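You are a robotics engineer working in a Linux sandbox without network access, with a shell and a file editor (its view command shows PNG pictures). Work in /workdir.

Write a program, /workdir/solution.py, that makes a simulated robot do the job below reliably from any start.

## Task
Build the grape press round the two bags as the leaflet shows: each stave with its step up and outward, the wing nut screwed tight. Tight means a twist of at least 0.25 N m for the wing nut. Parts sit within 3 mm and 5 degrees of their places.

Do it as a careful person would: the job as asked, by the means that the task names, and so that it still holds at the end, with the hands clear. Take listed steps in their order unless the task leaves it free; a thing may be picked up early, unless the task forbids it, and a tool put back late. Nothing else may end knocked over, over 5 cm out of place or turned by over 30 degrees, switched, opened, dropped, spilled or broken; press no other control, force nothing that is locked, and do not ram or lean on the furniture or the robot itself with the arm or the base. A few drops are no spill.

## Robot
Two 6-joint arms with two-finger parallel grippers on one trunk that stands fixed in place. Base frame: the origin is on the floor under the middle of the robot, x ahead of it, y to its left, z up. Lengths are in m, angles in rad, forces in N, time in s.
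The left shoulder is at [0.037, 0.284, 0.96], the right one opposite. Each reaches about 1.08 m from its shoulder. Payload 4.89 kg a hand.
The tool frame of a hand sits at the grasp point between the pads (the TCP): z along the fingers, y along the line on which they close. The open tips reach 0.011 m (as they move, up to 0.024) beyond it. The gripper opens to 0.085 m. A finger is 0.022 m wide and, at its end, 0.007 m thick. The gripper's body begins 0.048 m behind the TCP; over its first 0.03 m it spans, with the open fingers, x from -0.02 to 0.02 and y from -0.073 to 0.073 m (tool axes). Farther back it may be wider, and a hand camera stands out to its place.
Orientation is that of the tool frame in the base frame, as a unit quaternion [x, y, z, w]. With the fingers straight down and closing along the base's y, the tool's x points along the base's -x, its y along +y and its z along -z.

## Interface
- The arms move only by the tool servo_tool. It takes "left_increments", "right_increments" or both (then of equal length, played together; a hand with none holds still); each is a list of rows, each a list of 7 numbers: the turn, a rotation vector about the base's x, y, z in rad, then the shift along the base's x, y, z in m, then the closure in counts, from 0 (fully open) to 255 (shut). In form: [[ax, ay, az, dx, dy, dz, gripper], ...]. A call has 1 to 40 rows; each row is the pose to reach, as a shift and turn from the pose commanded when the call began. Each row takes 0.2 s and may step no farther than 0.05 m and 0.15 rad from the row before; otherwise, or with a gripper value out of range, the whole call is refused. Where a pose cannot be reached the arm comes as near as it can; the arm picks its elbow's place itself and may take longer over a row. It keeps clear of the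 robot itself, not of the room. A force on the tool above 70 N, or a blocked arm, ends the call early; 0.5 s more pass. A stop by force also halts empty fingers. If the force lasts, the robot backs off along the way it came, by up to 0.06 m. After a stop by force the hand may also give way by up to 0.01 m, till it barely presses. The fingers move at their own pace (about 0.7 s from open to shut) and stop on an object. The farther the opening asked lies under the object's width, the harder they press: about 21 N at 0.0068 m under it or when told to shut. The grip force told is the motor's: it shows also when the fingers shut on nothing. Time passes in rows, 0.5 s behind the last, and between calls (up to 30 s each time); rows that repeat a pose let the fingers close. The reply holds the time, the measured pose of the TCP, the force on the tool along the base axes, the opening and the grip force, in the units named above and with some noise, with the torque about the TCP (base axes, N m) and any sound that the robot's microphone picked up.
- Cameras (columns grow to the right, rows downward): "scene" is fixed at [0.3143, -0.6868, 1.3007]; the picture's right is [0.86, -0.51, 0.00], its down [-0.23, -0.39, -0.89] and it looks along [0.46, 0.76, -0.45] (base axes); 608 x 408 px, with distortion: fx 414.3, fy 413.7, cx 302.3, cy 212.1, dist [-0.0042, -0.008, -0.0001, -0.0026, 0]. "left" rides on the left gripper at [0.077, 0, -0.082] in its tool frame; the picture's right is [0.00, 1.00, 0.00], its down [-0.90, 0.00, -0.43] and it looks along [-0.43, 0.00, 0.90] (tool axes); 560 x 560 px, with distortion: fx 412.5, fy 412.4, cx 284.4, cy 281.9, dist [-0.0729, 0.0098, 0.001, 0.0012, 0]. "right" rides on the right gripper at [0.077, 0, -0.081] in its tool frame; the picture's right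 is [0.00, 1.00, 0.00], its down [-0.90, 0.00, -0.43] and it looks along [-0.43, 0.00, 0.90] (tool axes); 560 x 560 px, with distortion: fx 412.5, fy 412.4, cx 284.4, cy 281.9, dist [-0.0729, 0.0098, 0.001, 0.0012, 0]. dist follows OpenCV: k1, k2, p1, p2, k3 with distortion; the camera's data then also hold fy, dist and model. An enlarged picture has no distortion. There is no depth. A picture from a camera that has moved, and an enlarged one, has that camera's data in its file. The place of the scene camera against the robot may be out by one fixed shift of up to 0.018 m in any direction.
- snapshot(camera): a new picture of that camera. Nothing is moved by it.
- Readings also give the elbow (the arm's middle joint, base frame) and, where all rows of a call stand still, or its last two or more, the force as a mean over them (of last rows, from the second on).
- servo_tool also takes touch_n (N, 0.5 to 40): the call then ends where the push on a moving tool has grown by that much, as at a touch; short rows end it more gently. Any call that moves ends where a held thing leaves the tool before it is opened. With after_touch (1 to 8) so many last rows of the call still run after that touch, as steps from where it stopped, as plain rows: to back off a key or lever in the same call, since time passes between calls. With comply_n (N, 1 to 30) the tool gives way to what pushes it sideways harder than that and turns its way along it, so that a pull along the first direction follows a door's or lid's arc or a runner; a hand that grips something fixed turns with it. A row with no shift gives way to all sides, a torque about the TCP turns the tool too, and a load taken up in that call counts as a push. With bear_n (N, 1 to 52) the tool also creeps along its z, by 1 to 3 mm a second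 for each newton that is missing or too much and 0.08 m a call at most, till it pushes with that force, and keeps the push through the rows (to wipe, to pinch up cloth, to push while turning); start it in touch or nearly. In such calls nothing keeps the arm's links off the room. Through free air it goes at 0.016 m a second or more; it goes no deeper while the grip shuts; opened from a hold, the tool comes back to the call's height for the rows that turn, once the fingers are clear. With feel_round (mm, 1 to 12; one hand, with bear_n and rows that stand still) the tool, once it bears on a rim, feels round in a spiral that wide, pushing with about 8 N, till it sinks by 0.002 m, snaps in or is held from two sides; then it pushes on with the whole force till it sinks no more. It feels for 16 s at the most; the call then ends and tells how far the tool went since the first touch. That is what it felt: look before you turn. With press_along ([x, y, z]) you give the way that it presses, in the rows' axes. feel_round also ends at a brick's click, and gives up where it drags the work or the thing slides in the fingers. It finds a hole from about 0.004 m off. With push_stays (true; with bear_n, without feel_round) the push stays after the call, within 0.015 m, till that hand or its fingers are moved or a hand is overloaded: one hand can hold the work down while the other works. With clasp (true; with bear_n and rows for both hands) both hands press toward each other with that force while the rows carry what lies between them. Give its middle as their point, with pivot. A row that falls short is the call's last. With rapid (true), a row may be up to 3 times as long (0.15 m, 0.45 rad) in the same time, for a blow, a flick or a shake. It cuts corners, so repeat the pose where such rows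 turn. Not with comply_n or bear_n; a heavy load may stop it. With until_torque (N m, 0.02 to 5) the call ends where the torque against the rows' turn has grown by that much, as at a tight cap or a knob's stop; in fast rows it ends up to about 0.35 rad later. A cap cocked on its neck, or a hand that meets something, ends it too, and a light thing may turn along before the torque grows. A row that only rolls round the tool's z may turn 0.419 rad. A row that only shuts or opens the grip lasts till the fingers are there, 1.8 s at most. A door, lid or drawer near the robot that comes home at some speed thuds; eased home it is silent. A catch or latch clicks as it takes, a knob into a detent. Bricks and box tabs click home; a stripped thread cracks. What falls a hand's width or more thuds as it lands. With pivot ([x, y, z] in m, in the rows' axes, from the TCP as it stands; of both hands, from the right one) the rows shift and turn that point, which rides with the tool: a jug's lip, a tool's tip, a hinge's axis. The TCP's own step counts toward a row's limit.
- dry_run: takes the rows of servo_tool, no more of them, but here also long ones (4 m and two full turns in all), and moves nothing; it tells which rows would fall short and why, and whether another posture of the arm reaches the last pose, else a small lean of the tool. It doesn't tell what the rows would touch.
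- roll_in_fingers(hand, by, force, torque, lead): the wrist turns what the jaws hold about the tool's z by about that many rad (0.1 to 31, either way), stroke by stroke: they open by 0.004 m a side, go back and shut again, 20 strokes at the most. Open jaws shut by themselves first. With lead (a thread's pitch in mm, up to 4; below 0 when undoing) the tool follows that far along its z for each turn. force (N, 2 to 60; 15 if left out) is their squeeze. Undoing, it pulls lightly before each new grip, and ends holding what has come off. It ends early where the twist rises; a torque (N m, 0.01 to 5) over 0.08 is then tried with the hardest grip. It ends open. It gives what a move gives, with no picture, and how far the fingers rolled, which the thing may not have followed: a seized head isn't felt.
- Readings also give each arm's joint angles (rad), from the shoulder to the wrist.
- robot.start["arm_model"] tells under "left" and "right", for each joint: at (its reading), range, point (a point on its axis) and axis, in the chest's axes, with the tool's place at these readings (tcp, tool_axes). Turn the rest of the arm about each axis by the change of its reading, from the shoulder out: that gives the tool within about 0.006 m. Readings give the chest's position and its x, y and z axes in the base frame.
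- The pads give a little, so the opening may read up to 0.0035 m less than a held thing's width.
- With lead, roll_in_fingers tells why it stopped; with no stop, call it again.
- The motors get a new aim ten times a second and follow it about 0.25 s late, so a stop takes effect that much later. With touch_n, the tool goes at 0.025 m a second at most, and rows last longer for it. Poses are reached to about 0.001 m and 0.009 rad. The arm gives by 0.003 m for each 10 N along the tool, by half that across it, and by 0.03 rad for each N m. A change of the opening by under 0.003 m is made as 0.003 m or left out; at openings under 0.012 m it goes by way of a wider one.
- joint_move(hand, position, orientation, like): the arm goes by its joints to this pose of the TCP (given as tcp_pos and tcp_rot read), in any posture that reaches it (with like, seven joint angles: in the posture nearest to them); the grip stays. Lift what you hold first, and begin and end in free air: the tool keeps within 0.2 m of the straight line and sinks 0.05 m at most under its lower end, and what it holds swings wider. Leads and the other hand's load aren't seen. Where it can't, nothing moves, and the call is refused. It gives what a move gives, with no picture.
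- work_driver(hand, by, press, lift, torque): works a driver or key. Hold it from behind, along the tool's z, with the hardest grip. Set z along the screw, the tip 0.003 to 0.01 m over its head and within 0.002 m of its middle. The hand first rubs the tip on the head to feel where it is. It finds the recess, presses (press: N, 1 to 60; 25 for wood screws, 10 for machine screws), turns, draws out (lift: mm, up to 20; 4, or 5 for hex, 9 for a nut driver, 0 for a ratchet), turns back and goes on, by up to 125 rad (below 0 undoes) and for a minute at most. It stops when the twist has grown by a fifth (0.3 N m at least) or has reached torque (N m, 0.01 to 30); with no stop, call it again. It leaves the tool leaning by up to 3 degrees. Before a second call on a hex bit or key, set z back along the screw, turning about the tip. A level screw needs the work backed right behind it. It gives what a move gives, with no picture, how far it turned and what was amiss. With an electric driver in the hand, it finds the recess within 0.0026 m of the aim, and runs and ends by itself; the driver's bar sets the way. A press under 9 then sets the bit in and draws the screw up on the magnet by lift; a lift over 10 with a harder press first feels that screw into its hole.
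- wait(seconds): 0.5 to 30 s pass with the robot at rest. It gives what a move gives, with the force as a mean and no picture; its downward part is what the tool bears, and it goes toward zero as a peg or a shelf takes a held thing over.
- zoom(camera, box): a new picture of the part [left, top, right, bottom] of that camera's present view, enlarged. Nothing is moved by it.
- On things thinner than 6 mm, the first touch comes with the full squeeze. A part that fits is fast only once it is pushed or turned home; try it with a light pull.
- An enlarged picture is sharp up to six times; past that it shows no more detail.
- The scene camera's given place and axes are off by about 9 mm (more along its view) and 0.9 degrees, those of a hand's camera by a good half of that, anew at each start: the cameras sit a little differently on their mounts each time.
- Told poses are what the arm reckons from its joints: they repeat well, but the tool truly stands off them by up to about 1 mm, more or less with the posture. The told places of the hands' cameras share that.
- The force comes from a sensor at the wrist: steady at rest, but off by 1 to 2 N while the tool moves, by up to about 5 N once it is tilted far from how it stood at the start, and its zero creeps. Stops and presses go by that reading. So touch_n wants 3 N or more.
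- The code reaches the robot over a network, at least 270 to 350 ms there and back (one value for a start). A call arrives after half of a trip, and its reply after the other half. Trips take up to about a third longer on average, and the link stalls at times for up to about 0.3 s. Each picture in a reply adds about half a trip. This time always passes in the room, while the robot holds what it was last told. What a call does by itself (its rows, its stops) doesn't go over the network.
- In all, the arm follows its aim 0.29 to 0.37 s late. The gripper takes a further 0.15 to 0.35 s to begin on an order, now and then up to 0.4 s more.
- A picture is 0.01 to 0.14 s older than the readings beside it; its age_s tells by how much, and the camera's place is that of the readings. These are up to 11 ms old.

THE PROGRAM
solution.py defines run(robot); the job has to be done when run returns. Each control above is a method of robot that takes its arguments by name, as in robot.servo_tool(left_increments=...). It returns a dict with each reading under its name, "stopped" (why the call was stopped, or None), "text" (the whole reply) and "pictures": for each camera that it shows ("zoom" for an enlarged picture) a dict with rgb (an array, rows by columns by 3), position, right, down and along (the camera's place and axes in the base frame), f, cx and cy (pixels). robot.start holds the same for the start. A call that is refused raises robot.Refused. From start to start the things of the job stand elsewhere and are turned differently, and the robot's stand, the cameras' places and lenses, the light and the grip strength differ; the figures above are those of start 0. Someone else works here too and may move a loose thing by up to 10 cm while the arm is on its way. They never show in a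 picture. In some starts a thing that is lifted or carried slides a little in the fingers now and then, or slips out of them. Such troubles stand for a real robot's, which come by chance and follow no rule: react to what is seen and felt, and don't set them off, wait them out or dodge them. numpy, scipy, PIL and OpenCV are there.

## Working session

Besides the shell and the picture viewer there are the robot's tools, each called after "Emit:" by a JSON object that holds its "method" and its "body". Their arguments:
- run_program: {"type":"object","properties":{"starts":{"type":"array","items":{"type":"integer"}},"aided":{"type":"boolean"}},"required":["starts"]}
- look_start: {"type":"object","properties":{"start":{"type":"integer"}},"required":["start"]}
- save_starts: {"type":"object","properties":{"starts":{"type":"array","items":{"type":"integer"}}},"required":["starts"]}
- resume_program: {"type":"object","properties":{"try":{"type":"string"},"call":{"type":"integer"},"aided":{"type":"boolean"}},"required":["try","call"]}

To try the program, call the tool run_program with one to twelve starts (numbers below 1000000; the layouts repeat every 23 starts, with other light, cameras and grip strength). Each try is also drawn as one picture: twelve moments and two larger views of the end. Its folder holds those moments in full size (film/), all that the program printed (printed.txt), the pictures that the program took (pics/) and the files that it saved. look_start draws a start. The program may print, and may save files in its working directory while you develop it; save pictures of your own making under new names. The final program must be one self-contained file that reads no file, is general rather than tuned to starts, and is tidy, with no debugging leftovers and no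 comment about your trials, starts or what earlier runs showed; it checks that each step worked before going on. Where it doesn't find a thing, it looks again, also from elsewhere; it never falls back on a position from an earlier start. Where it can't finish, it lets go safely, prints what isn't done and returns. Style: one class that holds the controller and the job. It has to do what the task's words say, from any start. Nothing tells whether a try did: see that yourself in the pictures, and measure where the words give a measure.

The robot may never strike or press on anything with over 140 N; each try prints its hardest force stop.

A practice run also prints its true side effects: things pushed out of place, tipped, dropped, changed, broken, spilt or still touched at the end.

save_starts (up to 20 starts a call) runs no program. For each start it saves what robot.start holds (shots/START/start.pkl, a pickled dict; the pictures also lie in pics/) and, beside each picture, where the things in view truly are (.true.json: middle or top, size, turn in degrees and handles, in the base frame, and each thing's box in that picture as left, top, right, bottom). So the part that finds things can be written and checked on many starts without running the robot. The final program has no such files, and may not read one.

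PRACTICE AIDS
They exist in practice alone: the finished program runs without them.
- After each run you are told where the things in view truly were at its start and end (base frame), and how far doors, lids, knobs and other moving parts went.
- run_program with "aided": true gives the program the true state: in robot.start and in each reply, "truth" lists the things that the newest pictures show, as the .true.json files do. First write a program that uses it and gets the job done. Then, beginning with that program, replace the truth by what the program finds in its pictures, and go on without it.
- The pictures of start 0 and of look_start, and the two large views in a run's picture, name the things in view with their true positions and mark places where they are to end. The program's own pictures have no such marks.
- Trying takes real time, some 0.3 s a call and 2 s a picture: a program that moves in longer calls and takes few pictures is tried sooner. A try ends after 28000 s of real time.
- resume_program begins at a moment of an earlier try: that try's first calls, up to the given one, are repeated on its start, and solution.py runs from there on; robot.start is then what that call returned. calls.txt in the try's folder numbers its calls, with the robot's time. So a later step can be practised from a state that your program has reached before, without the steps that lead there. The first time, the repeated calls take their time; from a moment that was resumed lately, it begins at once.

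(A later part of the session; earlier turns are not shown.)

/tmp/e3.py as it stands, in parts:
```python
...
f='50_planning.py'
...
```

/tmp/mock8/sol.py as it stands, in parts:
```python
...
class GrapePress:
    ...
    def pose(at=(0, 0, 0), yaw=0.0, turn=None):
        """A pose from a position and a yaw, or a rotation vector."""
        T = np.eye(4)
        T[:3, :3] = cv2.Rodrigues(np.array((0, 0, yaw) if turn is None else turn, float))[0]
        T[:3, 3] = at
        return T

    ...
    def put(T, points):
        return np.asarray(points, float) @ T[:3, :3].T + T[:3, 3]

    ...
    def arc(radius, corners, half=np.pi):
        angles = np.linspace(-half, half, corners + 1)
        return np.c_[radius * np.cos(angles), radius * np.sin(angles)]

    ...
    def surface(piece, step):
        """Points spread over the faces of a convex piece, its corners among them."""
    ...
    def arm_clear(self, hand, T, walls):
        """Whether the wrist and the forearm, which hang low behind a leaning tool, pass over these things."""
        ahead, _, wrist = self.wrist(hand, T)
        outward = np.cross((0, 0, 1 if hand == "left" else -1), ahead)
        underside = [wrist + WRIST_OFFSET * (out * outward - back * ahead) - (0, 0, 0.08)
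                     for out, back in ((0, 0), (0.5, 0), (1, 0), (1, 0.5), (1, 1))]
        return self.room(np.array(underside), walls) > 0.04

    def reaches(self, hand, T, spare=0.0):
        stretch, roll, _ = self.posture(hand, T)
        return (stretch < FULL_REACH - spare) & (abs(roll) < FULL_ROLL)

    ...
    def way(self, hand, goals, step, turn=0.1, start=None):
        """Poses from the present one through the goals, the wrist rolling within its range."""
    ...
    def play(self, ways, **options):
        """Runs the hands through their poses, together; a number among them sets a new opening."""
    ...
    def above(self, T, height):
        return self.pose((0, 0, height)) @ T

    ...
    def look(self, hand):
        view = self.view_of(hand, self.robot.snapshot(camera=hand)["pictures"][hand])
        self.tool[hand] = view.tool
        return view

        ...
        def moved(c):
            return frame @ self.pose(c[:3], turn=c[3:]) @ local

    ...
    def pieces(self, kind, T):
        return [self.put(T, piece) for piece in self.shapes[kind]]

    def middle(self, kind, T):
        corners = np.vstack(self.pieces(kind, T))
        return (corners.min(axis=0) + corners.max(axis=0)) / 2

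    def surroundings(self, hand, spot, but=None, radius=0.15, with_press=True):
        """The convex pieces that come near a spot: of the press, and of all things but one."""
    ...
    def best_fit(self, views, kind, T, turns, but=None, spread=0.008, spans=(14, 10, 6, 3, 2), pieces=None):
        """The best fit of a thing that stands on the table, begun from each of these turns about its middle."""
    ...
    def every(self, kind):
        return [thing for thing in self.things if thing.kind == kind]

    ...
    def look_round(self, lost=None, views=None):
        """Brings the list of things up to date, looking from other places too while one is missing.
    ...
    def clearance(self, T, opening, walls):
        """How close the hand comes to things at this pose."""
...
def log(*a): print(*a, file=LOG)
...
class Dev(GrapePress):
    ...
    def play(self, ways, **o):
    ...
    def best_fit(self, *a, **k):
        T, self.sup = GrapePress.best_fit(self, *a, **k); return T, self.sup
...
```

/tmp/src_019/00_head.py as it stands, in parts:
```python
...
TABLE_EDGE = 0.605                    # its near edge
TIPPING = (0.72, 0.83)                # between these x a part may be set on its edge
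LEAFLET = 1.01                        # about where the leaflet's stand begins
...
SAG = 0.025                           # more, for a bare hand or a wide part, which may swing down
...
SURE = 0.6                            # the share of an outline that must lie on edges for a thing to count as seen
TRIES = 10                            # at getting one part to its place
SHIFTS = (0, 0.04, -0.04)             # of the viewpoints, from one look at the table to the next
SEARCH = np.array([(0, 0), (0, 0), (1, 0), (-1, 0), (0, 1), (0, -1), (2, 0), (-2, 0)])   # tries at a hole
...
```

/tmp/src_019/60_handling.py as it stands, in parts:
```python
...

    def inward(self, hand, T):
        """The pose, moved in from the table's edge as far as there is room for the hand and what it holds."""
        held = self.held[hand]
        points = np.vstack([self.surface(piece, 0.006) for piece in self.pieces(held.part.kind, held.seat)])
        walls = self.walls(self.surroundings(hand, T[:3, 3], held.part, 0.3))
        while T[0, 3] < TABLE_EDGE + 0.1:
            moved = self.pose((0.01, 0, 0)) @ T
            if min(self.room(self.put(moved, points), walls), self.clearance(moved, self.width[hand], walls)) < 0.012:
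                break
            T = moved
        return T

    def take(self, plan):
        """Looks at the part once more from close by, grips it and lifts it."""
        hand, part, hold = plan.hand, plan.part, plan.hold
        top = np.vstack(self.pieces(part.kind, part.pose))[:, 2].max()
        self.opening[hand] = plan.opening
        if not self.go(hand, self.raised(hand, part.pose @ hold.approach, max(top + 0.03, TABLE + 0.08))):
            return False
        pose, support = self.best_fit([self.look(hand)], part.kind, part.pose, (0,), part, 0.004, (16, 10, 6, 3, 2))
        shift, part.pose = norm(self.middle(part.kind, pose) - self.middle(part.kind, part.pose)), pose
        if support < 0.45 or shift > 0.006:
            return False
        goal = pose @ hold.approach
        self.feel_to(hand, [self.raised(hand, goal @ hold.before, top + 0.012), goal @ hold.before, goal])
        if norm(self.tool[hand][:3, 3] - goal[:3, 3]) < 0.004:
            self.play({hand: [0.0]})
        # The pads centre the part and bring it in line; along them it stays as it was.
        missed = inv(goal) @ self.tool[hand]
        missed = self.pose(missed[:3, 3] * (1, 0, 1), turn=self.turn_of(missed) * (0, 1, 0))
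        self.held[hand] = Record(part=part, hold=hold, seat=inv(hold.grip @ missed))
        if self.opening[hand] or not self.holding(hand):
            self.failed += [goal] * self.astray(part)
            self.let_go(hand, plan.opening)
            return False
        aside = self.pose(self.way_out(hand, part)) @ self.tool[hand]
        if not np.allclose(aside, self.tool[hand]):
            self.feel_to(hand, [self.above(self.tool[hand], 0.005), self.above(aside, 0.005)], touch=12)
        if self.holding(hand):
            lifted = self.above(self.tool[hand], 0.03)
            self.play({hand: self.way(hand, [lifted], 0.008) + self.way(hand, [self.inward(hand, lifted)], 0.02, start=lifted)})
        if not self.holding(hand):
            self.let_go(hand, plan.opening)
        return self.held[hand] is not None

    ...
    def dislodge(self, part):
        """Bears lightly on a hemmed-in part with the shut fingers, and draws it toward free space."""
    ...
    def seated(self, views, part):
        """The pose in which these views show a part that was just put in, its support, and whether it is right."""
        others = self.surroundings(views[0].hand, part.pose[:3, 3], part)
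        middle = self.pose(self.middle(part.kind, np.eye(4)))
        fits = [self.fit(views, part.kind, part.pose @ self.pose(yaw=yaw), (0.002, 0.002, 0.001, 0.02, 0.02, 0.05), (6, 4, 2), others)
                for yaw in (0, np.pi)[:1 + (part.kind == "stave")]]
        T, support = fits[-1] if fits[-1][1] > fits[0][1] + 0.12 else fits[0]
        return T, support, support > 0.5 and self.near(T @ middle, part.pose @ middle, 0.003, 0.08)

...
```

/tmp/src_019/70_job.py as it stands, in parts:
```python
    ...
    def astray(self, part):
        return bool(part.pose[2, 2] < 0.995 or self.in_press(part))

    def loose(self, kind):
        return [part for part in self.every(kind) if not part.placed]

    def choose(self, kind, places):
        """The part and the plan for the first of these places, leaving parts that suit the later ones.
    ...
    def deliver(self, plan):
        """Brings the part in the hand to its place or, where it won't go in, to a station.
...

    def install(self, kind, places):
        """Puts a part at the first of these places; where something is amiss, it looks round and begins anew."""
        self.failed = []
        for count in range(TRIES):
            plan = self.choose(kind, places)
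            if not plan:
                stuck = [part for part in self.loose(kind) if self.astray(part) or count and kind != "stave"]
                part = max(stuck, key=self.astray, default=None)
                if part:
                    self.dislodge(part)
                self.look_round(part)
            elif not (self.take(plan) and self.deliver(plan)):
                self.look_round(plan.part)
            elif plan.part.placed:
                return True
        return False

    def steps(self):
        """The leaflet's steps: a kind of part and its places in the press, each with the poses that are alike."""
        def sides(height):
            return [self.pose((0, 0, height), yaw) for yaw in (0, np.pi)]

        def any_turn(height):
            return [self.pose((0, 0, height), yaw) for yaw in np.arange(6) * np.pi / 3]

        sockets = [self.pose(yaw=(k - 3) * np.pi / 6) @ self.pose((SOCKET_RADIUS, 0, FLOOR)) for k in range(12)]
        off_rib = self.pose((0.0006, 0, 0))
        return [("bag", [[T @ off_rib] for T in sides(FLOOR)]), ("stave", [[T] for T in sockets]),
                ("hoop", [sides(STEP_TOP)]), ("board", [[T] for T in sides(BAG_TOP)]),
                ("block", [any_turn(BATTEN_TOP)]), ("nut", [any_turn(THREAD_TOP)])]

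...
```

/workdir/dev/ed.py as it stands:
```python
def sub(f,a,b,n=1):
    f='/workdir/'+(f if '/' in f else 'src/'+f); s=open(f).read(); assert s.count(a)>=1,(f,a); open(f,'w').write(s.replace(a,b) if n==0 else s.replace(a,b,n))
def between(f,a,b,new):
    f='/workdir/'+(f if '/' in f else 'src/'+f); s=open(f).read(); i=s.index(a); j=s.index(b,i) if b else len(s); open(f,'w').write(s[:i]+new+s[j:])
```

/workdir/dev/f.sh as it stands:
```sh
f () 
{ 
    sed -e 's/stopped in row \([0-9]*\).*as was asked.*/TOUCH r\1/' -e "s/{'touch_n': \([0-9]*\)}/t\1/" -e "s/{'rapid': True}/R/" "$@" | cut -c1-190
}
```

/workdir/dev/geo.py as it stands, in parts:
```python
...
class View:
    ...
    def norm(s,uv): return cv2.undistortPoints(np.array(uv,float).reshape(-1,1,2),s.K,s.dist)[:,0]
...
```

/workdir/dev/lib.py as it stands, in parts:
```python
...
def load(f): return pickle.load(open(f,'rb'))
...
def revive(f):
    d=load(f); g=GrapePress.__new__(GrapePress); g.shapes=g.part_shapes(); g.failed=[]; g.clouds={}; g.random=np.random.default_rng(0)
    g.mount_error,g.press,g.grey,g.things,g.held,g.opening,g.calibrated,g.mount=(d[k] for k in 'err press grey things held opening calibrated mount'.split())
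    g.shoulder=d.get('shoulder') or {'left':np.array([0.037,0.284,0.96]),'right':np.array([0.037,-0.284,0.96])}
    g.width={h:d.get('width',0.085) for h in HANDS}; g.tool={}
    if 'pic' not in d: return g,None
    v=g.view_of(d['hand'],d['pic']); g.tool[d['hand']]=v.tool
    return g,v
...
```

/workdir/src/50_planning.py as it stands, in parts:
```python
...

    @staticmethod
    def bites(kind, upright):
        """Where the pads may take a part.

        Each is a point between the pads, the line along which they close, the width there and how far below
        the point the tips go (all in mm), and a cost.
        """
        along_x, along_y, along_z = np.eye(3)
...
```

```bash
cd /workdir; . dev/f.sh; L=runs/019_start85/log.txt; for n in 57 94 354 365 401 412 448 459; do awk -v n=$n '$0~"^TAKE #"n" "{p=1;print;next} p&&/^(TAKE|FOUND)/{exit} p' $L | f | grep -v "R z3[569]" | sed -e 's/ miss \[[^]]*\] \[[^]]*\]//' -e 's/stopped in row/row/' | cut -c1-170; done
```

```text
TAKE #57 stave [849. -91.] right cost 1.7 bite [-2.  0. 94.] lean 4 slant 0 to d[  0. -61.  34.] r[  0.   0. -90.]
  #58 130.5s r R z166.6 F [ 0.2  0.  -0.6] T [0. 2. 2.] w25.8 
  #60 134.4s r t6 z116.8 F [ 0.3 -0.4  0.2] T [4. 3. 3.] w25.8 
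  #61 136.1s r  z116.9  F [ 0.3 -0.3  0.1] T [3. 4. 4.] w6.1 
  #62 139.4s r t12 z122.0 F [-0.8  0.   0.6] T [ 4. 12. -4.] w6.1 
  #63 141.4s r  z151.5 F [ 0.1  0.1 -0.8] T [-4. -1.  0.] w6.1 
  took True moved d[-0.4 -0.1 -0. ] r[0.  0.  0.4] support 1.00
  #64 143.2s r R z305.6 F [0.9 0.1 0.1] T [-4. 10.  2.] w0.0 row 5 (right hand): the held thing left the tool; the commanded pose is now 
  #65 146.0s r  z305.9 F [0.7 0.  0.4] T [-2.  9.  2.] w84.7 
  #67 151.2s r R z389.4 F [ 0.   0.1 -0.4] T [-2. -2.  1.] w84.7 
  #70 154.6s r R z389.5 F [ 0.2 -0.2  0.4] T [3. 2. 2.] w84.7 
TAKE #94 stave [ 886. -126.] right cost 1.8 bite [-2.  0. 94.] lean 4 slant -0 to d[  0. -61.  34.] r[  0.   0. -90.]
  #95 208.8s r R z155.6 F [ 0.1 -0.1  0. ] T [1. 2. 2.] w26.5 
  #97 212.3s r t6 z116.4 F [ 0.6 -0.1  0.3] T [1. 8. 3.] w26.5 
  #98 214.1s r  z116.4  F [ 0.5 -0.3  0.3] T [4. 6. 2.] w6.1 
  #99 216.0s r  z146.7 F [ 0.4 -0.6 -0.5] T [-5.  5.  0.] w4.4 
  took True moved d[-1.   0.1 -0. ] r[ 0.  -0.   0.4] support 0.98
  #100 218.6s r R z305.4 F [0.4 0.2 0.1] T [-3.  4.  0.] w3.7 
  held v101 d[ 0. -0. -0.] r[0. 0. 0.] origin [0. 0. 0.] support 0.27
  #102 222.3s r t6 z255.1 F [0.4 0.  0.1] T [-2.  4.  3.] w0.0 row 12 (right hand): the held thing left the tool; the commanded pose is now 
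  #103 224.9s r  z255.2 F [0.1 0.1 0.2] T [-2.  0.  2.] w85.3 
  #105 230.1s r R z389.8 F [ 0.1 -0.3 -0.2] T [ 3. -1.  1.] w85.3 
  #108 233.5s l R z389.7 F [1.1 0.7 0.5] T [-11.  13.  -2.] w85.3 
  #108 233.5s r R z389.6 F [ 0.1 -0.1 -0.5] T [ 2. -1.  0.] w85.3 
TAKE #354 stave [913. -16.] right cost 30.2 bite [ 0.  0. 38.] lean 18 slant 0 to d[ -67.  -160.6    5. ] r[ 100.2   42.5 -100.2]
  #355 813.5s r R z93.6 F [-0.4  0.5 -3. ] T [  9. -10.  -1.] w45.2 
  #357 818.0s r t6 z27.6 F [-0.5  0.8 -1.5] T [  1. -10.  -1.] w45.2 
  #358 819.5s r  z27.7  F [-0.6  0.4 -2. ] T [  4. -12.   0.] w24.8 
  #359 821.5s r  z57.1 F [-0.3  0.9 -2.8] T [ 0. -7. -1.] w24.8 
  took True moved d[ 0.  -0.4  0.3] r[-0.2 -0.   0. ] support 0.96
  #360 824.6s r R z223.5 F [ 0.2  0.2 -0.9] T [ 0. -3.  1.] w24.8 
  held v361 d[-0.3  0.1  1.2] r[-0.   0.2  0.1] origin [-0.3  0.1  1.3] support 0.96
  #363 834.8s r t6 z38.9 F [ 0.2  1.  -1. ] T [-11.  -3.  -1.] w24.8 
  #364 837.1s r t8 z27.8 F [-0.1  0.9  0.9] T [-5. -9. -1.] w24.8 
  #365 839.7s r  z71.6 F [ 0.1  0.3 -1.5] T [ 0. -7. -2.] w29.9 
TAKE #365 stave [ 722. -161.] right cost 16.1 bite [ 0.  0. 70.] lean 46 slant 0 to d[-116.7  -79.4    0. ] r[ 0.   0.  90.1]
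  #366 843.7s r R z104.3 F [ 0.6  0.7 -3.5] T [ 15. -26.  -1.] w44.9 
  #368 848.6s r t6 z26.2 F [ 0.2  0.8 -2.8] T [ 10. -25.  -3.] w44.9 
  #369 850.3s r  z26.3  F [ 0.6  0.9 -2.8] T [ 10. -21.  -1.] w24.8 
  #370 852.6s r  z55.6 F [ 0.1  0.6 -3.4] T [ 12. -29.  -5.] w24.8 
  took True moved d[0.  0.5 1. ] r[-0.1 -0.  -0. ] support 1.00
  #371 854.3s r R z221.9 F [ 0.6  0.4 -3.2] T [ 16. -24.  -2.] w0.0 row 5 (right hand): the held thing left the tool; the comman
  #372 857.0s r  z221.8 F [ 0.6  0.6 -3. ] T [ 13. -24.  -3.] w85.3 
  #374 861.9s l R z389.3 F [ 1.6  0.6 -1. ] T [-8. 21. -1.] w85.3 
  #374 861.9s r R z389.2 F [-0.2  0.  -0.6] T [ 1. -6.  1.] w85.3 
TAKE #401 stave [ 776. -158.] right cost 16.2 bite [ 0.  0. 70.] lean 46 slant -0 to d[-116.7  -79.4    0. ] r[ 0.   0.  90.1]
  #402 916.8s r R z95.3 F [ 0.   1.2 -3.1] T [  8. -31.  -9.] w45.2 
  #404 921.4s r t6 z26.2 F [ 0.3  0.7 -3.5] T [ 16. -30.  -3.] w45.2 
  #405 923.2s r  z26.3  F [ 0.5  0.7 -3.6] T [ 18. -28.   0.] w24.8 
  #406 925.1s r  z56.0 F [ 0.4  0.7 -3.5] T [ 13. -27.  -5.] w24.8 
  took True moved d[ 0.  -0.4 -0.6] r[ 0.1 -0.  -0. ] support 1.00
  #407 929.1s r R z287.8 F [-0.8  1.  -5. ] T [ 37. -17. -10.] w24.8 
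  held v408 d[-0.2  0.   0.4] r[ 0.1  0.2 -0. ] origin [-0.  -0.1  0.5] support 0.96
  #410 939.3s r t6 z102.7 F [-0.6  1.1 -5. ] T [ 36. -15.  -7.] w24.8 
  #411 941.4s r t8 z92.4 F [-1.2  2.2 -2.4] T [ 37. -14.  -6.] w24.8 
  #412 944.0s r  z137.2 F [-1.   1.3 -5. ] T [ 36. -19. -14.] w29.9 
TAKE #412 stave [673. -79.] right cost 2.4 bite [-2.  0. 94.] lean 4 slant 0 to d[-30.5 -52.8  34. ] r[  -0.   -0. -120.]
  #413 947.6s r R z161.7 F [-0.4 -0.5  0. ] T [ 9. -9.  1.] w25.8 
  #415 951.5s r t6 z110.9 F [-0.3 -0.6 -0.1] T [ 9. -8.  2.] w25.8 
  #416 953.2s r  z111.0  F [-0.3 -0.4  0.2] T [  7. -10.   2.] w6.1 
  #417 955.4s r  z140.0 F [-0.2  0.3 -1. ] T [-4. -5.  1.] w6.1 
  took True moved d[-0.8  0.2  0. ] r[ 0.  -0.  -0.2] support 1.00
  #418 958.3s r R z307.0 F [-0.5 -0.2  0. ] T [  2. -12.   0.] w0.0 row 10 (right hand): the held thing left the tool; the commanded p
  #419 960.9s r  z307.0 F [-0.2 -0.1 -0.3] T [ 2. -6.  0.] w85.3 
  #421 966.0s l R z389.3 F [ 0.7  1.3 -0.7] T [-19.  10.  -2.] w85.3 
  #421 966.0s r R z389.6 F [-0.1  0.   0.1] T [-1. -4.  2.] w85.3 
TAKE #448 stave [ 660. -166.] right cost 15.8 bite [-0.  0. 70.] lean 46 slant 0 to d[-116.7  -79.4    0. ] r[  -0.    -0.  -134.9]
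  #449 1023.3s r R z95.7 F [-1.9 -0.7 -4. ] T [ 29.  11. -17.] w45.2 
  #451 1028.0s r t6 z25.4 F [-2.2 -0.4 -3.8] T [ 26.   6. -15.] w45.2 
  #452 1029.7s r  z25.5  F [-2.1 -0.4 -3.6] T [ 27.   8. -15.] w24.8 
  #453 1031.7s r  z55.8 F [-2.2 -0.3 -4.5] T [ 27.  10. -18.] w24.8 
  took True moved d[-0.  -0.2  0.2] r[0. 0. 0.] support 0.99
  #454 1035.0s r R z287.7 F [ 0.2  0.9 -3.4] T [ 10. -30.  -7.] w24.8 
  held v455 d[0.1 0.2 0.5] r[ 0.2 -1.9 -0.3] origin [-1.6 -0.2  2.1] support 0.88
  #457 1045.0s r t6 z103.0 F [ 0.1  0.5 -2.4] T [  6. -21.  -4.] w24.8 
  #458 1047.2s r t8 z92.8 F [0.  0.5 0.7] T [ 11. -21.  -3.] w24.8 
  #459 1049.9s r  z135.9 F [-0.3  0.9 -3.6] T [ 11. -35. -11.] w29.9 
TAKE #459 stave [673. -79.] right cost 1.8 bite [-2.  0. 94.] lean 4 slant 0 to d[-30.5 -52.8  34. ] r[  -0.   -0. -120.]
  #460 1053.5s r R z162.4 F [-0.2 -0.3  0.2] T [ 5. -6.  1.] w25.8 
  #462 1057.4s r t6 z110.5 F [-0.2 -0.5  0.4] T [ 8. -5.  1.] w25.8 
  #463 1059.2s r  z110.5  F [ 0.  -0.3  0.6] T [ 5. -4.  1.] w6.1 
  #464 1061.3s r  z140.2 F [ 0.  -0.6 -0.1] T [ 8. -4.  0.] w0.0 
  #465 1064.3s r  z185.7 F [ 0.3 -0.3  0. ] T [ 5.  2. -4.] w25.8 
  took False moved d[ 0.6  0.  -0. ] r[ 0.  -0.   0.1] support 0.99
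  #467 1070.0s l R z389.7 F [1.  1.6 0. ] T [-21.  14.  -2.] w85.3 
```

```bash
cd /workdir; . dev/f.sh; L=runs/019_start88/log.txt; for n in 218; do awk -v n=$n '$0~"^TAKE #"n" "{p=1;print;next} p&&/^(TAKE|FOUND)/{exit} p' $L | f | cut -c1-200 | head -12; done; sed -n '222,226p' runs/019_start88/calls.txt | cut -c1-300; echo; for s in 81 84; do grep -B12 -A14 "not seated" runs/019_start$s/log.txt | f | grep -v " R z" | sed -e 's/ miss \[[^]]*\] \[[^]]*\]//' | head -30; done
```

```text
TAKE #218 board [698. -65.] left cost 4.7 bite [24. 20. 21.] lean 7 slant 0 to d[  0.   0. 102.] r[0. 0. 0.]
  #219 527.0s l R z105.5 miss [-1.  -0.4 -0.1] [-0.2  0.1 -0.2] F [-0.3  0.9  0.8] T [-15.  -4.   0.] w32.4 
  #221 531.4s l t6 z38.9 miss [-0.8 -0.3 -0.3] [-0.  -0.2  0. ] F [0.  1.1 0.2] T [-16.  -1.   2.] w32.4 
  #222 533.2s l  z38.9  F [0.  1.2 0.5] T [-15.  -2.   0.] w12.0 
  #223 535.1s l  z69.4 miss [0.3 0.2 0.5] [-0.  0.  0.] F [-0.3  0.9 -0.3] T [-13.  -7.  -1.] w12.0 
  took True moved d[-0.3 -0.1  0. ] r[ 0.  -0.   0.2] support 0.93
  #224 536.9s l R z256.7 miss [-143.7 -154.4   -2.2] [ -0.3   0.  170.6] F [0.2 0.8 0.5] T [-10.   1.  -1.] w0.0 stopped in row 5 (left hand): the held thing left the tool; the commanded pos
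  #225 539.6s l  z256.8 miss [-0.1 -0.1  0.1] [-0.  0. -0.] F [-0.2  1.   0.3] T [-13.  -4.  -3.] w84.8  heard: thud
  #226 543.3s l R z360.3 miss [-0.3  0.2  0.3] [ 0.  -0.  -0.1] F [ 0.3 -0.1  0.4] T [ 2.  5. -1.] w84.8 
  #227 545.4s l R z389.5 miss [ 0.2 -0.5 -0.5] [ 0.   0.1 -0.2] F [-0.4  1.   0.5] T [-14.  -4.   0.] w84.8 
  #227 545.4s r R z389.9 miss [-0.6  0.1 -0.1] [-0.1  0.2 -0.3] F [ 0.2  0.4 -0.7] T [-9.  1.  2.] w85.2 
  #230 548.6s l R z389.9 miss [ 0.5 -0.7 -0.1] [ 0.  -0.1  0.3] F [-0.2  0.9  0.7] T [-15.  -1.   0.] w84.8 
222 533.2 s servo_tool
223 535.1 s servo_tool
224 536.9 s servo_tool
225 539.6 s servo_tool
226 543.3 s servo_tool

  #101 248.6s l t6 z116.7 F [ 1.1 -0.6  0. ] T [ 9. 15.  1.] w26.0 
  #102 250.2s l  z116.8  F [0.9 0.  0. ] T [19. 15.  1.] w6.0 
  #103 252.4s l  z146.3 F [-0.4  0.4 -0.2] T [-7. -5. -1.] w6.0 
  took True moved d[-1.3 -1.5  0. ] r[0.  0.  1.5] support 0.64
  held v105 d[ 0.1 -3.  -1. ] r[0.1 0.1 0. ] origin [ 0.3 -3.2 -1. ] support 0.90
  #106 262.8s l t6 z168.8 F [-0.4  0.7  0. ] T [-9. -6.  0.] w6.0 
  press v107 d[ 0.2 -0.4 -0. ] r[-0.  0. -0.]
  #108 266.3s l t8 z144.5 F [-0.7  1.5  5.5] T [-9.  1. -1.] w6.0 
  #109 269.5s l  z187.1 F [ 0.4  0.3 -1. ] T [-5.  4. -1.] w12.7 
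  seated 0.99 d[ 0.   0.5 -0. ] r[ -0.1   0.1 179.9] False
NOTE not seated v110
  seated 0.98 d[-0.1 -0.1 -0.4] r[ -0.3  -0.1 179.3] False
NOTE not seated v112
TAKE #120 stave [843.  81.] left cost 3.0 bite [-2. -0. 94.] lean 4 slant -0 to d[52.8 30.5 34. ] r[ 0.  0. 30.]
  #123 292.7s l t6 z144.2 F [0.  0.3 0.6] T [-5.  1.  0.] w18.5 
  #124 294.5s l  z144.3  F [0.5 0.5 0.4] T [ 0. -7.  0.] w6.0 
  #125 296.5s l  z174.4 F [ 0.5  0.  -0.5] T [ 0.  6. -2.] w6.0 
  took True moved d[0.1 0.1 0. ] r[-0.  -0.   0.6] support 0.99
  held v127 d[-0.3  0.6  0.7] r[ 0.1 -0.1  0.1] origin [-0.5  0.4  0.7] support 0.91
  #128 308.2s l t6 z170.1 F [ 1.   0.3 -0.4] T [-3. 15.  2.] w6.0 
  press v129 d[-0.1 -0.4 -0. ] r[-0.  0. -0.]
  #130 311.7s l t8 z144.3 F [0.1 0.5 2.1] T [-1.  7.  1.] w6.0 
  #131 314.5s l  z188.1 F [0.8 0.1 0. ] T [-1. 13.  1.] w12.7 
  seated 0.98 d[-0.2 -0.2 -0.1] r[-0.3 -0.  -0.1] True
TAKE #132 stave [751. 266.] left cost 1.4 bite [-2.  0. 94.] lean 4 slant 0 to d[30.5 52.8 34. ] r[ 0.  0. 60.]
  #109 259.0s l t6 z116.6 F [ 0.1 -0.8  0.5] T [10.  1.  1.] w18.0 
  #110 260.6s l  z116.6  F [ 0.2 -1.3  0.3] T [16.  3.  2.] w6.0 
  #111 263.0s l  z146.8 F [-0.6 -0.7  0. ] T [ 7. -8.  0.] w6.0 
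  took True moved d[3.  1.3 0. ] r[ 0.  -0.   4.5] support 0.70
  held v113 d[-1.1 -3.4 -0.2] r[ 0.5  0.  -0.8] origin [-1.1 -4.4 -0.2] support 0.73
  #114 273.3s l t6 z169.6 F [ 0.3 -0.7  0.3] T [8. 4. 0.] w6.0 
  press v115 d[-0.2 -0.1 -0. ] r[-0.   0.   0.1]
  #116 276.9s l t8 z145.0 F [-0.6 -0.1  4.9] T [ 5.  7. -1.] w6.0 
  #117 280.1s l  z187.0 F [ 0.7 -0.5 -0.4] T [ 6. 11. -2.] w12.8 
  seated 1.00 d[0.3 0.4 0. ] r[  0.7   0.1 179.9] False
NOTE not seated v118
  seated 0.96 d[ 0.6 -0.3 -0.8] r[  0.1   0.1 179.8] False
NOTE not seated v120
TAKE #128 stave [820. 203.] left cost 2.9 bite [-2.  0. 94.] lean 7 slant -0 to d[30.5 52.8 34. ] r[ 0.  0. 60.]
  #131 305.1s l t6 z144.1 F [-0.4  0.1  0.3] T [-2. -5.  1.] w26.0 
  #132 306.7s l  z144.6  F [-0.7 -0.8  1.5] T [-7. -1. -1.] w6.0 
  #133 308.7s l  z173.6 F [ 0.  -0.2 -0.8] T [2. 1. 0.] w6.0 
  took True moved d[-0.1  0.   0. ] r[0.  0.  0.2] support 0.86
  held v135 d[-0.2  0.1  0.2] r[ 0.1  0.1 -0.1] origin [-0.1 -0.   0.2] support 0.91
  #136 320.2s l t6 z170.0 F [ 0.1 -0.5  0.9] T [7. 3. 0.] w6.0 
  press v137 d[0.2 0.2 0. ] r[-0.  0. -0.]
  #138 323.6s l t8 z144.4 F [ 0.2 -0.7  0.7] T [8. 0. 1.] w6.0 
  #139 326.1s l  z189.3 F [ 0.  -0.9 -0.2] T [11.  0.  0.] w12.8 
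  seated 0.88 d[ 0.1 -0.4 -0.1] r[ 0.1  0.  -0.4] True
TAKE #140 stave [776. 384.] left cost 1.6 bite [-2.  0. 94.] lean 4 slant 0 to d[ 0. 61. 34.] r[ 0.  0. 90.]
```

```bash
cd /workdir; cat dev/dr.py; python3 - <<'E'
import glob,re
# natural slips: in which call after the grip, which row, at what height
for d in sorted(glob.glob('runs/01[0-9]_start*/log.txt')):
    take=None; fell=False
    for l in open(d):
        if l.startswith('TAKE'): take=l.split(); calls=[]
        elif take and l.startswith('  #'):
            calls.append(l)
            m=re.search(r'row (\d+).*held thing left',l)
            if m and 'let fall' not in l:
                t=[float(re.search(r'([\d.]+)s',c)[1]) for c in calls]; z=[float(re.search(r' z([\d.]+)',c)[1]) for c in calls]
                print(d.split('/')[1][:3]+'_'+d.split('start')[1][:2],take[2],'row',m[1],'rapid' if 'rapid' in l else 'slow','z %.0f->%.0f'%(z[-2],z[-1]),end=' | ')
E
```

```text
import glob,re,sys
for d in sorted(glob.glob(f'/workdir/runs/{sys.argv[1]}_start*/log.txt'),key=lambda p:int(re.search(r'start(\d+)',p)[1])):
    out=[];cur=None;kind=None;takes=0;seen=set()
    for l in open(d):
        m=re.match(r'TAKE #(\d+) (\w+).*cost ([\d.]+)',l)
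        if m:
            kind,n=m[2],m[1]
            if cur is not None: cur.append(f'T{kind[:2]}#{n}c{float(m[3]):.0f}')
        if 'let fall' in l or 'held thing left' in l:
            if cur is None: cur=[];out.append(cur);seen=set()
            cur.append(('DROP' if 'left the' in l else 'fall')+f' {kind}#{n}')
        if cur is None: continue
        m=re.match(r'NOTE stray (\w+) \[(\d+).*?\] ([\d.]+) ?(?:\[(.*?)\] \[(.*?)\])?',l)
        if m:
            if float(m[3])>0.6:
                t=f'{m[1][:2]} v{m[2]} {m[3]} ({" ".join(x.rstrip(".") for x in m[4].split())}) up({" ".join(x.rstrip(".") for x in m[5].split())})'
                key=(m[1],tuple(round(float(x)/30) for x in m[5].split()))
                if key not in seen: cur.append(t)
                seen.add(key)
            elif cur[-1]!='?': cur.append('?')
        if 'took False' in l: cur.append('x')
        if re.match(r'  seated.*False',l): cur.append('unseated')
        if re.match(r'  seated.*True',l) or l.startswith('TIGHT'): cur.append('OK'); cur=None
        elif 'FAILED' in l: cur.append('FAILED'); cur=None
    print('==',d.split('/')[-2])
    for c in out:
        if len(sys.argv)>2 and not any(k in c[0] for k in sys.argv[2:]): continue
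        print('  ',' '.join(c)[:330])
012_2/ bag row 4 slow z 68->99 | 012_6/ bag row 5 rapid z 97->261 | 013_0/ stave row 5 rapid z 147->305 | 013_1/ board row 5 rapid z 62->225 | 013_12 bag row 6 rapid z 97->264 | 013_2/ bag row 6 rapid z 97->262 | 013_2/ nut row 4 rapid z 60->187 | 013_4/ board row 4 slow z 44->75 | 014_0/ block row 6 rapid z 58->249 | 014_1/ bag row 5 rapid z 81->272 | 014_1/ nut row 7 rapid z 61->252 | 014_19 bag row 5 slow z 52->76 | 014_19 nut row 4 slow z 31->61 | 014_2/ board row 1 rapid z 64->76 | 014_6/ board row 5 rapid z 64->254 | 014_6/ board row 11 rapid z 62->252 | 014_6/ board row 6 rapid z 62->253 | 014_8/ bag row 4 slow z 61->97 | 014_8/ board row 4 slow z 32->62 | 015_23 hoop row 5 slow z 26->56 | 015_23 block row 6 slow z 29->59 | 015_24 stave row 5 slow z 116->146 | 015_27 stave row 5 slow z 117->147 | 015_27 stave row 12 rapid z 147->306 | 015_27 hoop row 5 rapid z 58->244 | 015_32 stave row 34 slow z 282->124 | 015_37 stave row 10 rapid z 146->306 | 016_0/ stave row 12 slow z 221->171 | 016_0/ stave row 6 slow z 112->142 | 016_1/ stave row 36 slow z 222->52 | 016_11 nut row 7 slow z 257->130 | 016_14 bag row 5 rapid z 81->272 | 016_14 nut row 5 slow z 32->61 | 016_4/ bag row 14 rapid z 69->269 | 016_6/ stave row 6 slow z 26->56 | 016_8/ stave row 5 slow z 117->147 | 016_8/ nut row 7 rapid z 60->251 | 018_46 nut row 9 rapid z 61->251 | 018_47 bag row 11 rapid z 82->274 | 018_47 bag row 4 rapid z 89->272 | 018_47 nut row 7 slow z 254->130 | 018_58 stave row 4 rapid z 58->214 | 018_58 board row 8 slow z 284->134 | 018_62 bag row 10 rapid z 82->273 | 018_62 board row 5 rapid z 63->254 | 019_82 board row 4 rapid z 64->220 | 019_85 stave row 5 rapid z 152->306 | 019_85 stave row 12 slow z 305->255 | 019_85 stave row 5 rapid z 56->222 |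 019_85 stave row 10 rapid z 140->307 | 019_88 board row 5 rapid z 69->257 | 
```

```bash
cd /workdir/dev; export OMP_NUM_THREADS=1; cat > flip.py <<'E'
from lib import *
import re
out=[]
for d in sorted(glob.glob('/workdir/runs/019_start*')):
    L=open(d+'/log.txt').read()
    for m in re.finditer(r'TAKE #(\d+) stave \[\s*(-?\d+)\.\s+(-?\d+)\.\].*?took (\w+) moved[^\n]*support ([\d.]+)',L,re.S):
        n=int(m[1]); f=[f for f in (d+'/v%03d.pkl'%k for k in range(n+1,n+5)) if os.path.exists(f)]
        if not f: continue
        g,v=revive(f[0]); part=min(g.every('stave'),key=lambda t:norm(t.pose[:2,3]*1000-(int(m[2]),int(m[3]))))
        if part.pose[2,2]<0.9: continue
        s=[g.best_fit([v],'stave',part.pose,(t,),part,0.004,(16,10,6,3,2))[1] for t in (0,np.pi)]
        out.append(s)
        if s[1]>s[0]-0.1 or s[0]<0.8: print(d[-2:],n,np.round(s,2))
out=np.array(out); print(len(out),np.percentile(out[:,0],[5,50]),np.percentile(out[:,1],[50,95]))
E
timeout 500 python3 flip.py
```

```text
72 168 [0.77 0.55]
81 98 [0.64 1.  ]
84 106 [0.7 1. ]
149 [0.9392 0.9915] [0.6418 0.8119]
```

```bash
cd /workdir/dev; export OMP_NUM_THREADS=1; cat > /tmp/e4.py <<'E'
from ed import *
f='60_handling.py'
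between(f,'    def inward(self','    def take(self','''    def inward(self, hand, T):
        """The pose, moved in from the table's edge on the level, as far as there is room for the hand and its load."""
        held = self.held[hand]
        points = np.vstack([self.surface(piece, 0.006) for piece in self.pieces(held.part.kind, held.seat)])
        walls = self.walls(self.surroundings(hand, T[:3, 3], held.part, 0.5))

        def free(G):
            room = min(self.room(self.put(G, points), walls), self.clearance(G, self.width[hand], walls))
            return (G[0, 3] < MID_TABLE and room > min(0.012, 0.4 * norm((G - T)[:3, 3]))
                    and self.reaches(hand, self.above(G, SAG)) and self.arm_clear(hand, G, walls))

        ends = [T]
        for step in self.arc(0.01, 8, 1.2):
            ends += takewhile(free, (self.pose((*(k * step), 0)) @ T for k in range(1, 26)))
        return max(ends, key=lambda G: G[0, 3] - 0.2 * norm((G - T)[:3, 3]))

''')
sub(f,'''        pose, support = self.best_fit([self.look(hand)], part.kind, part.pose, (0,), part, 0.004, (16, 10, 6, 3, 2))
        shift, part.pose = norm(self.middle(part.kind, pose) - self.middle(part.kind, part.pose)), pose
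        if support < 0.45 or shift > 0.006:
            return False
''','''        view = self.look(hand)
        fits = [self.best_fit([view], part.kind, part.pose, (turn,), part, 0.004, (16, 10, 6, 3, 2))
                for turn in self.likenesses(part.kind)]
        pose, support = fits[0]
        shift, part.pose = norm(self.middle(part.kind, pose) - self.middle(part.kind, part.pose)), pose
        if support < max(0.45, fits[-1][1] - 0.15) or shift > 0.006:
            return False
''')
sub(f,'''            self.play({hand: self.way(hand, [lifted], 0.008) + self.way(hand, [self.inward(hand, lifted)], 0.02, start=lifted)})
''','''            onward = [self.above(T, SAG) for T in (lifted, self.inward(hand, lifted))]
            self.play({hand: self.way(hand, [lifted], 0.008) + self.way(hand, onward, 0.02, start=lifted)})
''')
sub(f,'''                for yaw in (0, np.pi)[:1 + (part.kind == "stave")]]
''','''                for yaw in self.likenesses(part.kind)]
''')
sub(f,'''    def take(self, plan):
''','''    @staticmethod
    def likenesses(kind):
        """The turns in which a part looks much the same, though only the first is right."""
        return (0, np.pi) if kind == "stave" else (0,)

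    def take(self, plan):
''')
sub('00_head.py','''TIPPING = ''','''MID_TABLE = 0.82                      # parts are raised here where they can be, so that one that falls stays on the table
TIPPING = ''')
sub('00_head.py','''TRIES = 10                            # at getting one part to its place
''','''TRIES = 20                            # at getting one part to its place
SEARCHES = 3                          # of the whole table for a part that isn't to be seen
''')
f='70_job.py'
between(f,'    def install(self','    def steps','''    def install(self, kind, places):
        """Puts a part at the first of these places; where something is amiss, it looks round and begins anew."""
        self.failed, searches = [], 0
        for count in range(TRIES):
            searches += not self.loose(kind)
            if searches > SEARCHES:
                break
            plan = self.choose(kind, places)
            if not plan:
                stuck = [part for part in self.loose(kind) if self.astray(part) or count and kind != "stave"]
                part = max(stuck, key=self.astray, default=None)
                if part:
                    self.dislodge(part)
                self.look_round(part)
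            elif not (self.take(plan) and self.deliver(plan)):
                self.look_round(plan.part)
            elif plan.part.placed:
                return True
        return False

''')
E
PYTHONPATH=. python3 /tmp/e4.py
cat > inw.py <<'E'
# how far inward gets for every take of a run
from lib import *
import re,time
for d in sorted(glob.glob('/workdir/runs/%s_start*'%sys.argv[1])):
    out=[]
    for m in re.finditer(r'TAKE #(\d+) (\w+) \[\s*(-?\d+)\.\s+(-?\d+)\.\][^\n]*\n((?:  #[^\n]*\n)*)  took True.*?held v(\d+)',open(d+'/log.txt').read(),re.S):
        if int(m[6])-int(m[1])>10: continue
        g,v=revive(d+'/v%03d.pkl'%int(m[6])); h=g.held[v.hand]
        if not h: continue
        T=g.above(h.part.pose@inv(h.seat),0.03)
        if T[0,3]>0.79: continue
        t0=time.time(); G=g.inward(v.hand,T); out.append('%s %.0f>%.0f%s'%(m[2][:2],T[0,3]*1000,G[0,3]*1000,'' if abs((G-T)[1,3])<0.005 else '(%+.0f)'%((G-T)[1,3]*1000)))
    print(d[-2:],' '.join(out),'%.1fs'%(time.time()-t0),flush=True)
E
timeout 550 python3 inw.py 019
```

```text
69 st 770>818(-15) st 768>818 st 767>815(+15) st 767>817 st 768>818 st 770>818(-15) st 773>813 st 774>814 st 775>815 st 766>815(+63) st 766>816 st 762>820(-18) bo 664>817(-47) bo 727>817 bl 682>815(+41) 0.6s
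70 st 774>814 st 774>814 st 773>813 st 761>819(-18) st 761>818(-18) st 761>818(-18) st 759>819 st 759>819 st 759>819 st 776>816 st 775>815 st 775>815 bo 680>814(+41) bo 774>814 bl 685>819(-41) 0.8s
71 st 789>819 st 790>820 st 773>813 st 774>814 st 773>813 st 773>813 st 773>813 st 774>814 st 789>819 bo 690>820 nu 698>818 0.7s
72 st 709>819 st 769>819 st 715>815 st 775>815 st 781>819(-12) st 788>818 st 720>816(+30) st 725>816(+62) st 733>819(+27) st 736>816 bo 670>761(-233) bo 777>817 bl 688>818 0.8s
81 st 664>704 st 670>810 st 688>812(+85) st 749>819 st 681>815(+41) st 750>817(-21) st 750>820 st 749>819 st 749>819 st 750>820 st 697>817 st 707>817 bo 669>819 bl 669>818(+188) nu 671>815(+44) 0.7s
82 st 732>798(+21) st 672>815(-44) st 687>817 st 703>818(-35) st 718>818 st 733>819(-27) st 748>818 st 787>820(-23) st 778>818 bl 680>820(+96) 0.4s
83 ba 722>813(-62) st 788>818 st 790>820 st 761>818(-18) st 767>817 st 774>814 st 779>819 st 785>818(-23) bo 669>818(+188) bl 693>817(-38) 0.8s
84 st 649>679 st 652>712 st 659>819 st 774>814 st 775>815 st 661>814(+47) st 775>815 st 776>816 st 776>816 st 776>816 st 668>818 st 673>817(+44) bl 684>817(+41) 0.6s
85 st 775>785 st 783>816(-23) st 773>813 st 761>818(-18) st 749>819 st 738>818 st 726>816 0.3s
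86 ba 781>820(-12) st 717>817 st 720>816(-30) st 724>819(-30) st 727>817 st 731>817(-27) st 735>815 bo 656>818(-50) bo 714>819(-33) nu 645>815 0.9s
87 st 780>819(-12) st 769>819 st 759>819 st 749>819 st 739>819 st 729>819 bo 652>814(-50) nu 658>818 1.1s
88 ba 720>801(+102) st 779>819 st 776>816 st 776>816 st 775>815 st 774>814 st 774>814 st 770>818(-15) 0.1s
```

```bash
cd /workdir; ls; wc -l src/*; cat dev/mk.sh; ls runs | tail -30
```

```text
__pycache__
dev
pics
runs
shots
solution.py
src
start0
   65 src/00_head.py
   19 src/05_init.py
  124 src/10_geometry.py
  151 src/20_arm.py
  195 src/30_pictures.py
  218 src/40_finding.py
  169 src/45_strays.py
  253 src/50_planning.py
  252 src/60_handling.py
  129 src/70_job.py
    2 src/90_run.py
 1577 total
#!/bin/bash
# mk.sh [tail.py ...] : builds solution.py from the sources, with the practice hooks if a tail is named
cd /workdir
if [ -n "$1" ]; then cat src/[0-8]*.py dev/hooks.py > solution.py; for f in "$@"; do cat dev/$f >> solution.py; done; else cat src/[0-9]*.py > solution.py; fi
python3 -m py_compile solution.py && wc -l solution.py
016_start4
016_start5
016_start6
016_start7
016_start8
017_start6
018_start46
018_start47
018_start48
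018_start49
018_start50
018_start52
018_start53
018_start55
018_start56
018_start58
018_start60
018_start62
019_start69
019_start70
019_start71
019_start72
019_start81
019_start82
019_start83
019_start84
019_start85
019_start86
019_start87
019_start88
```

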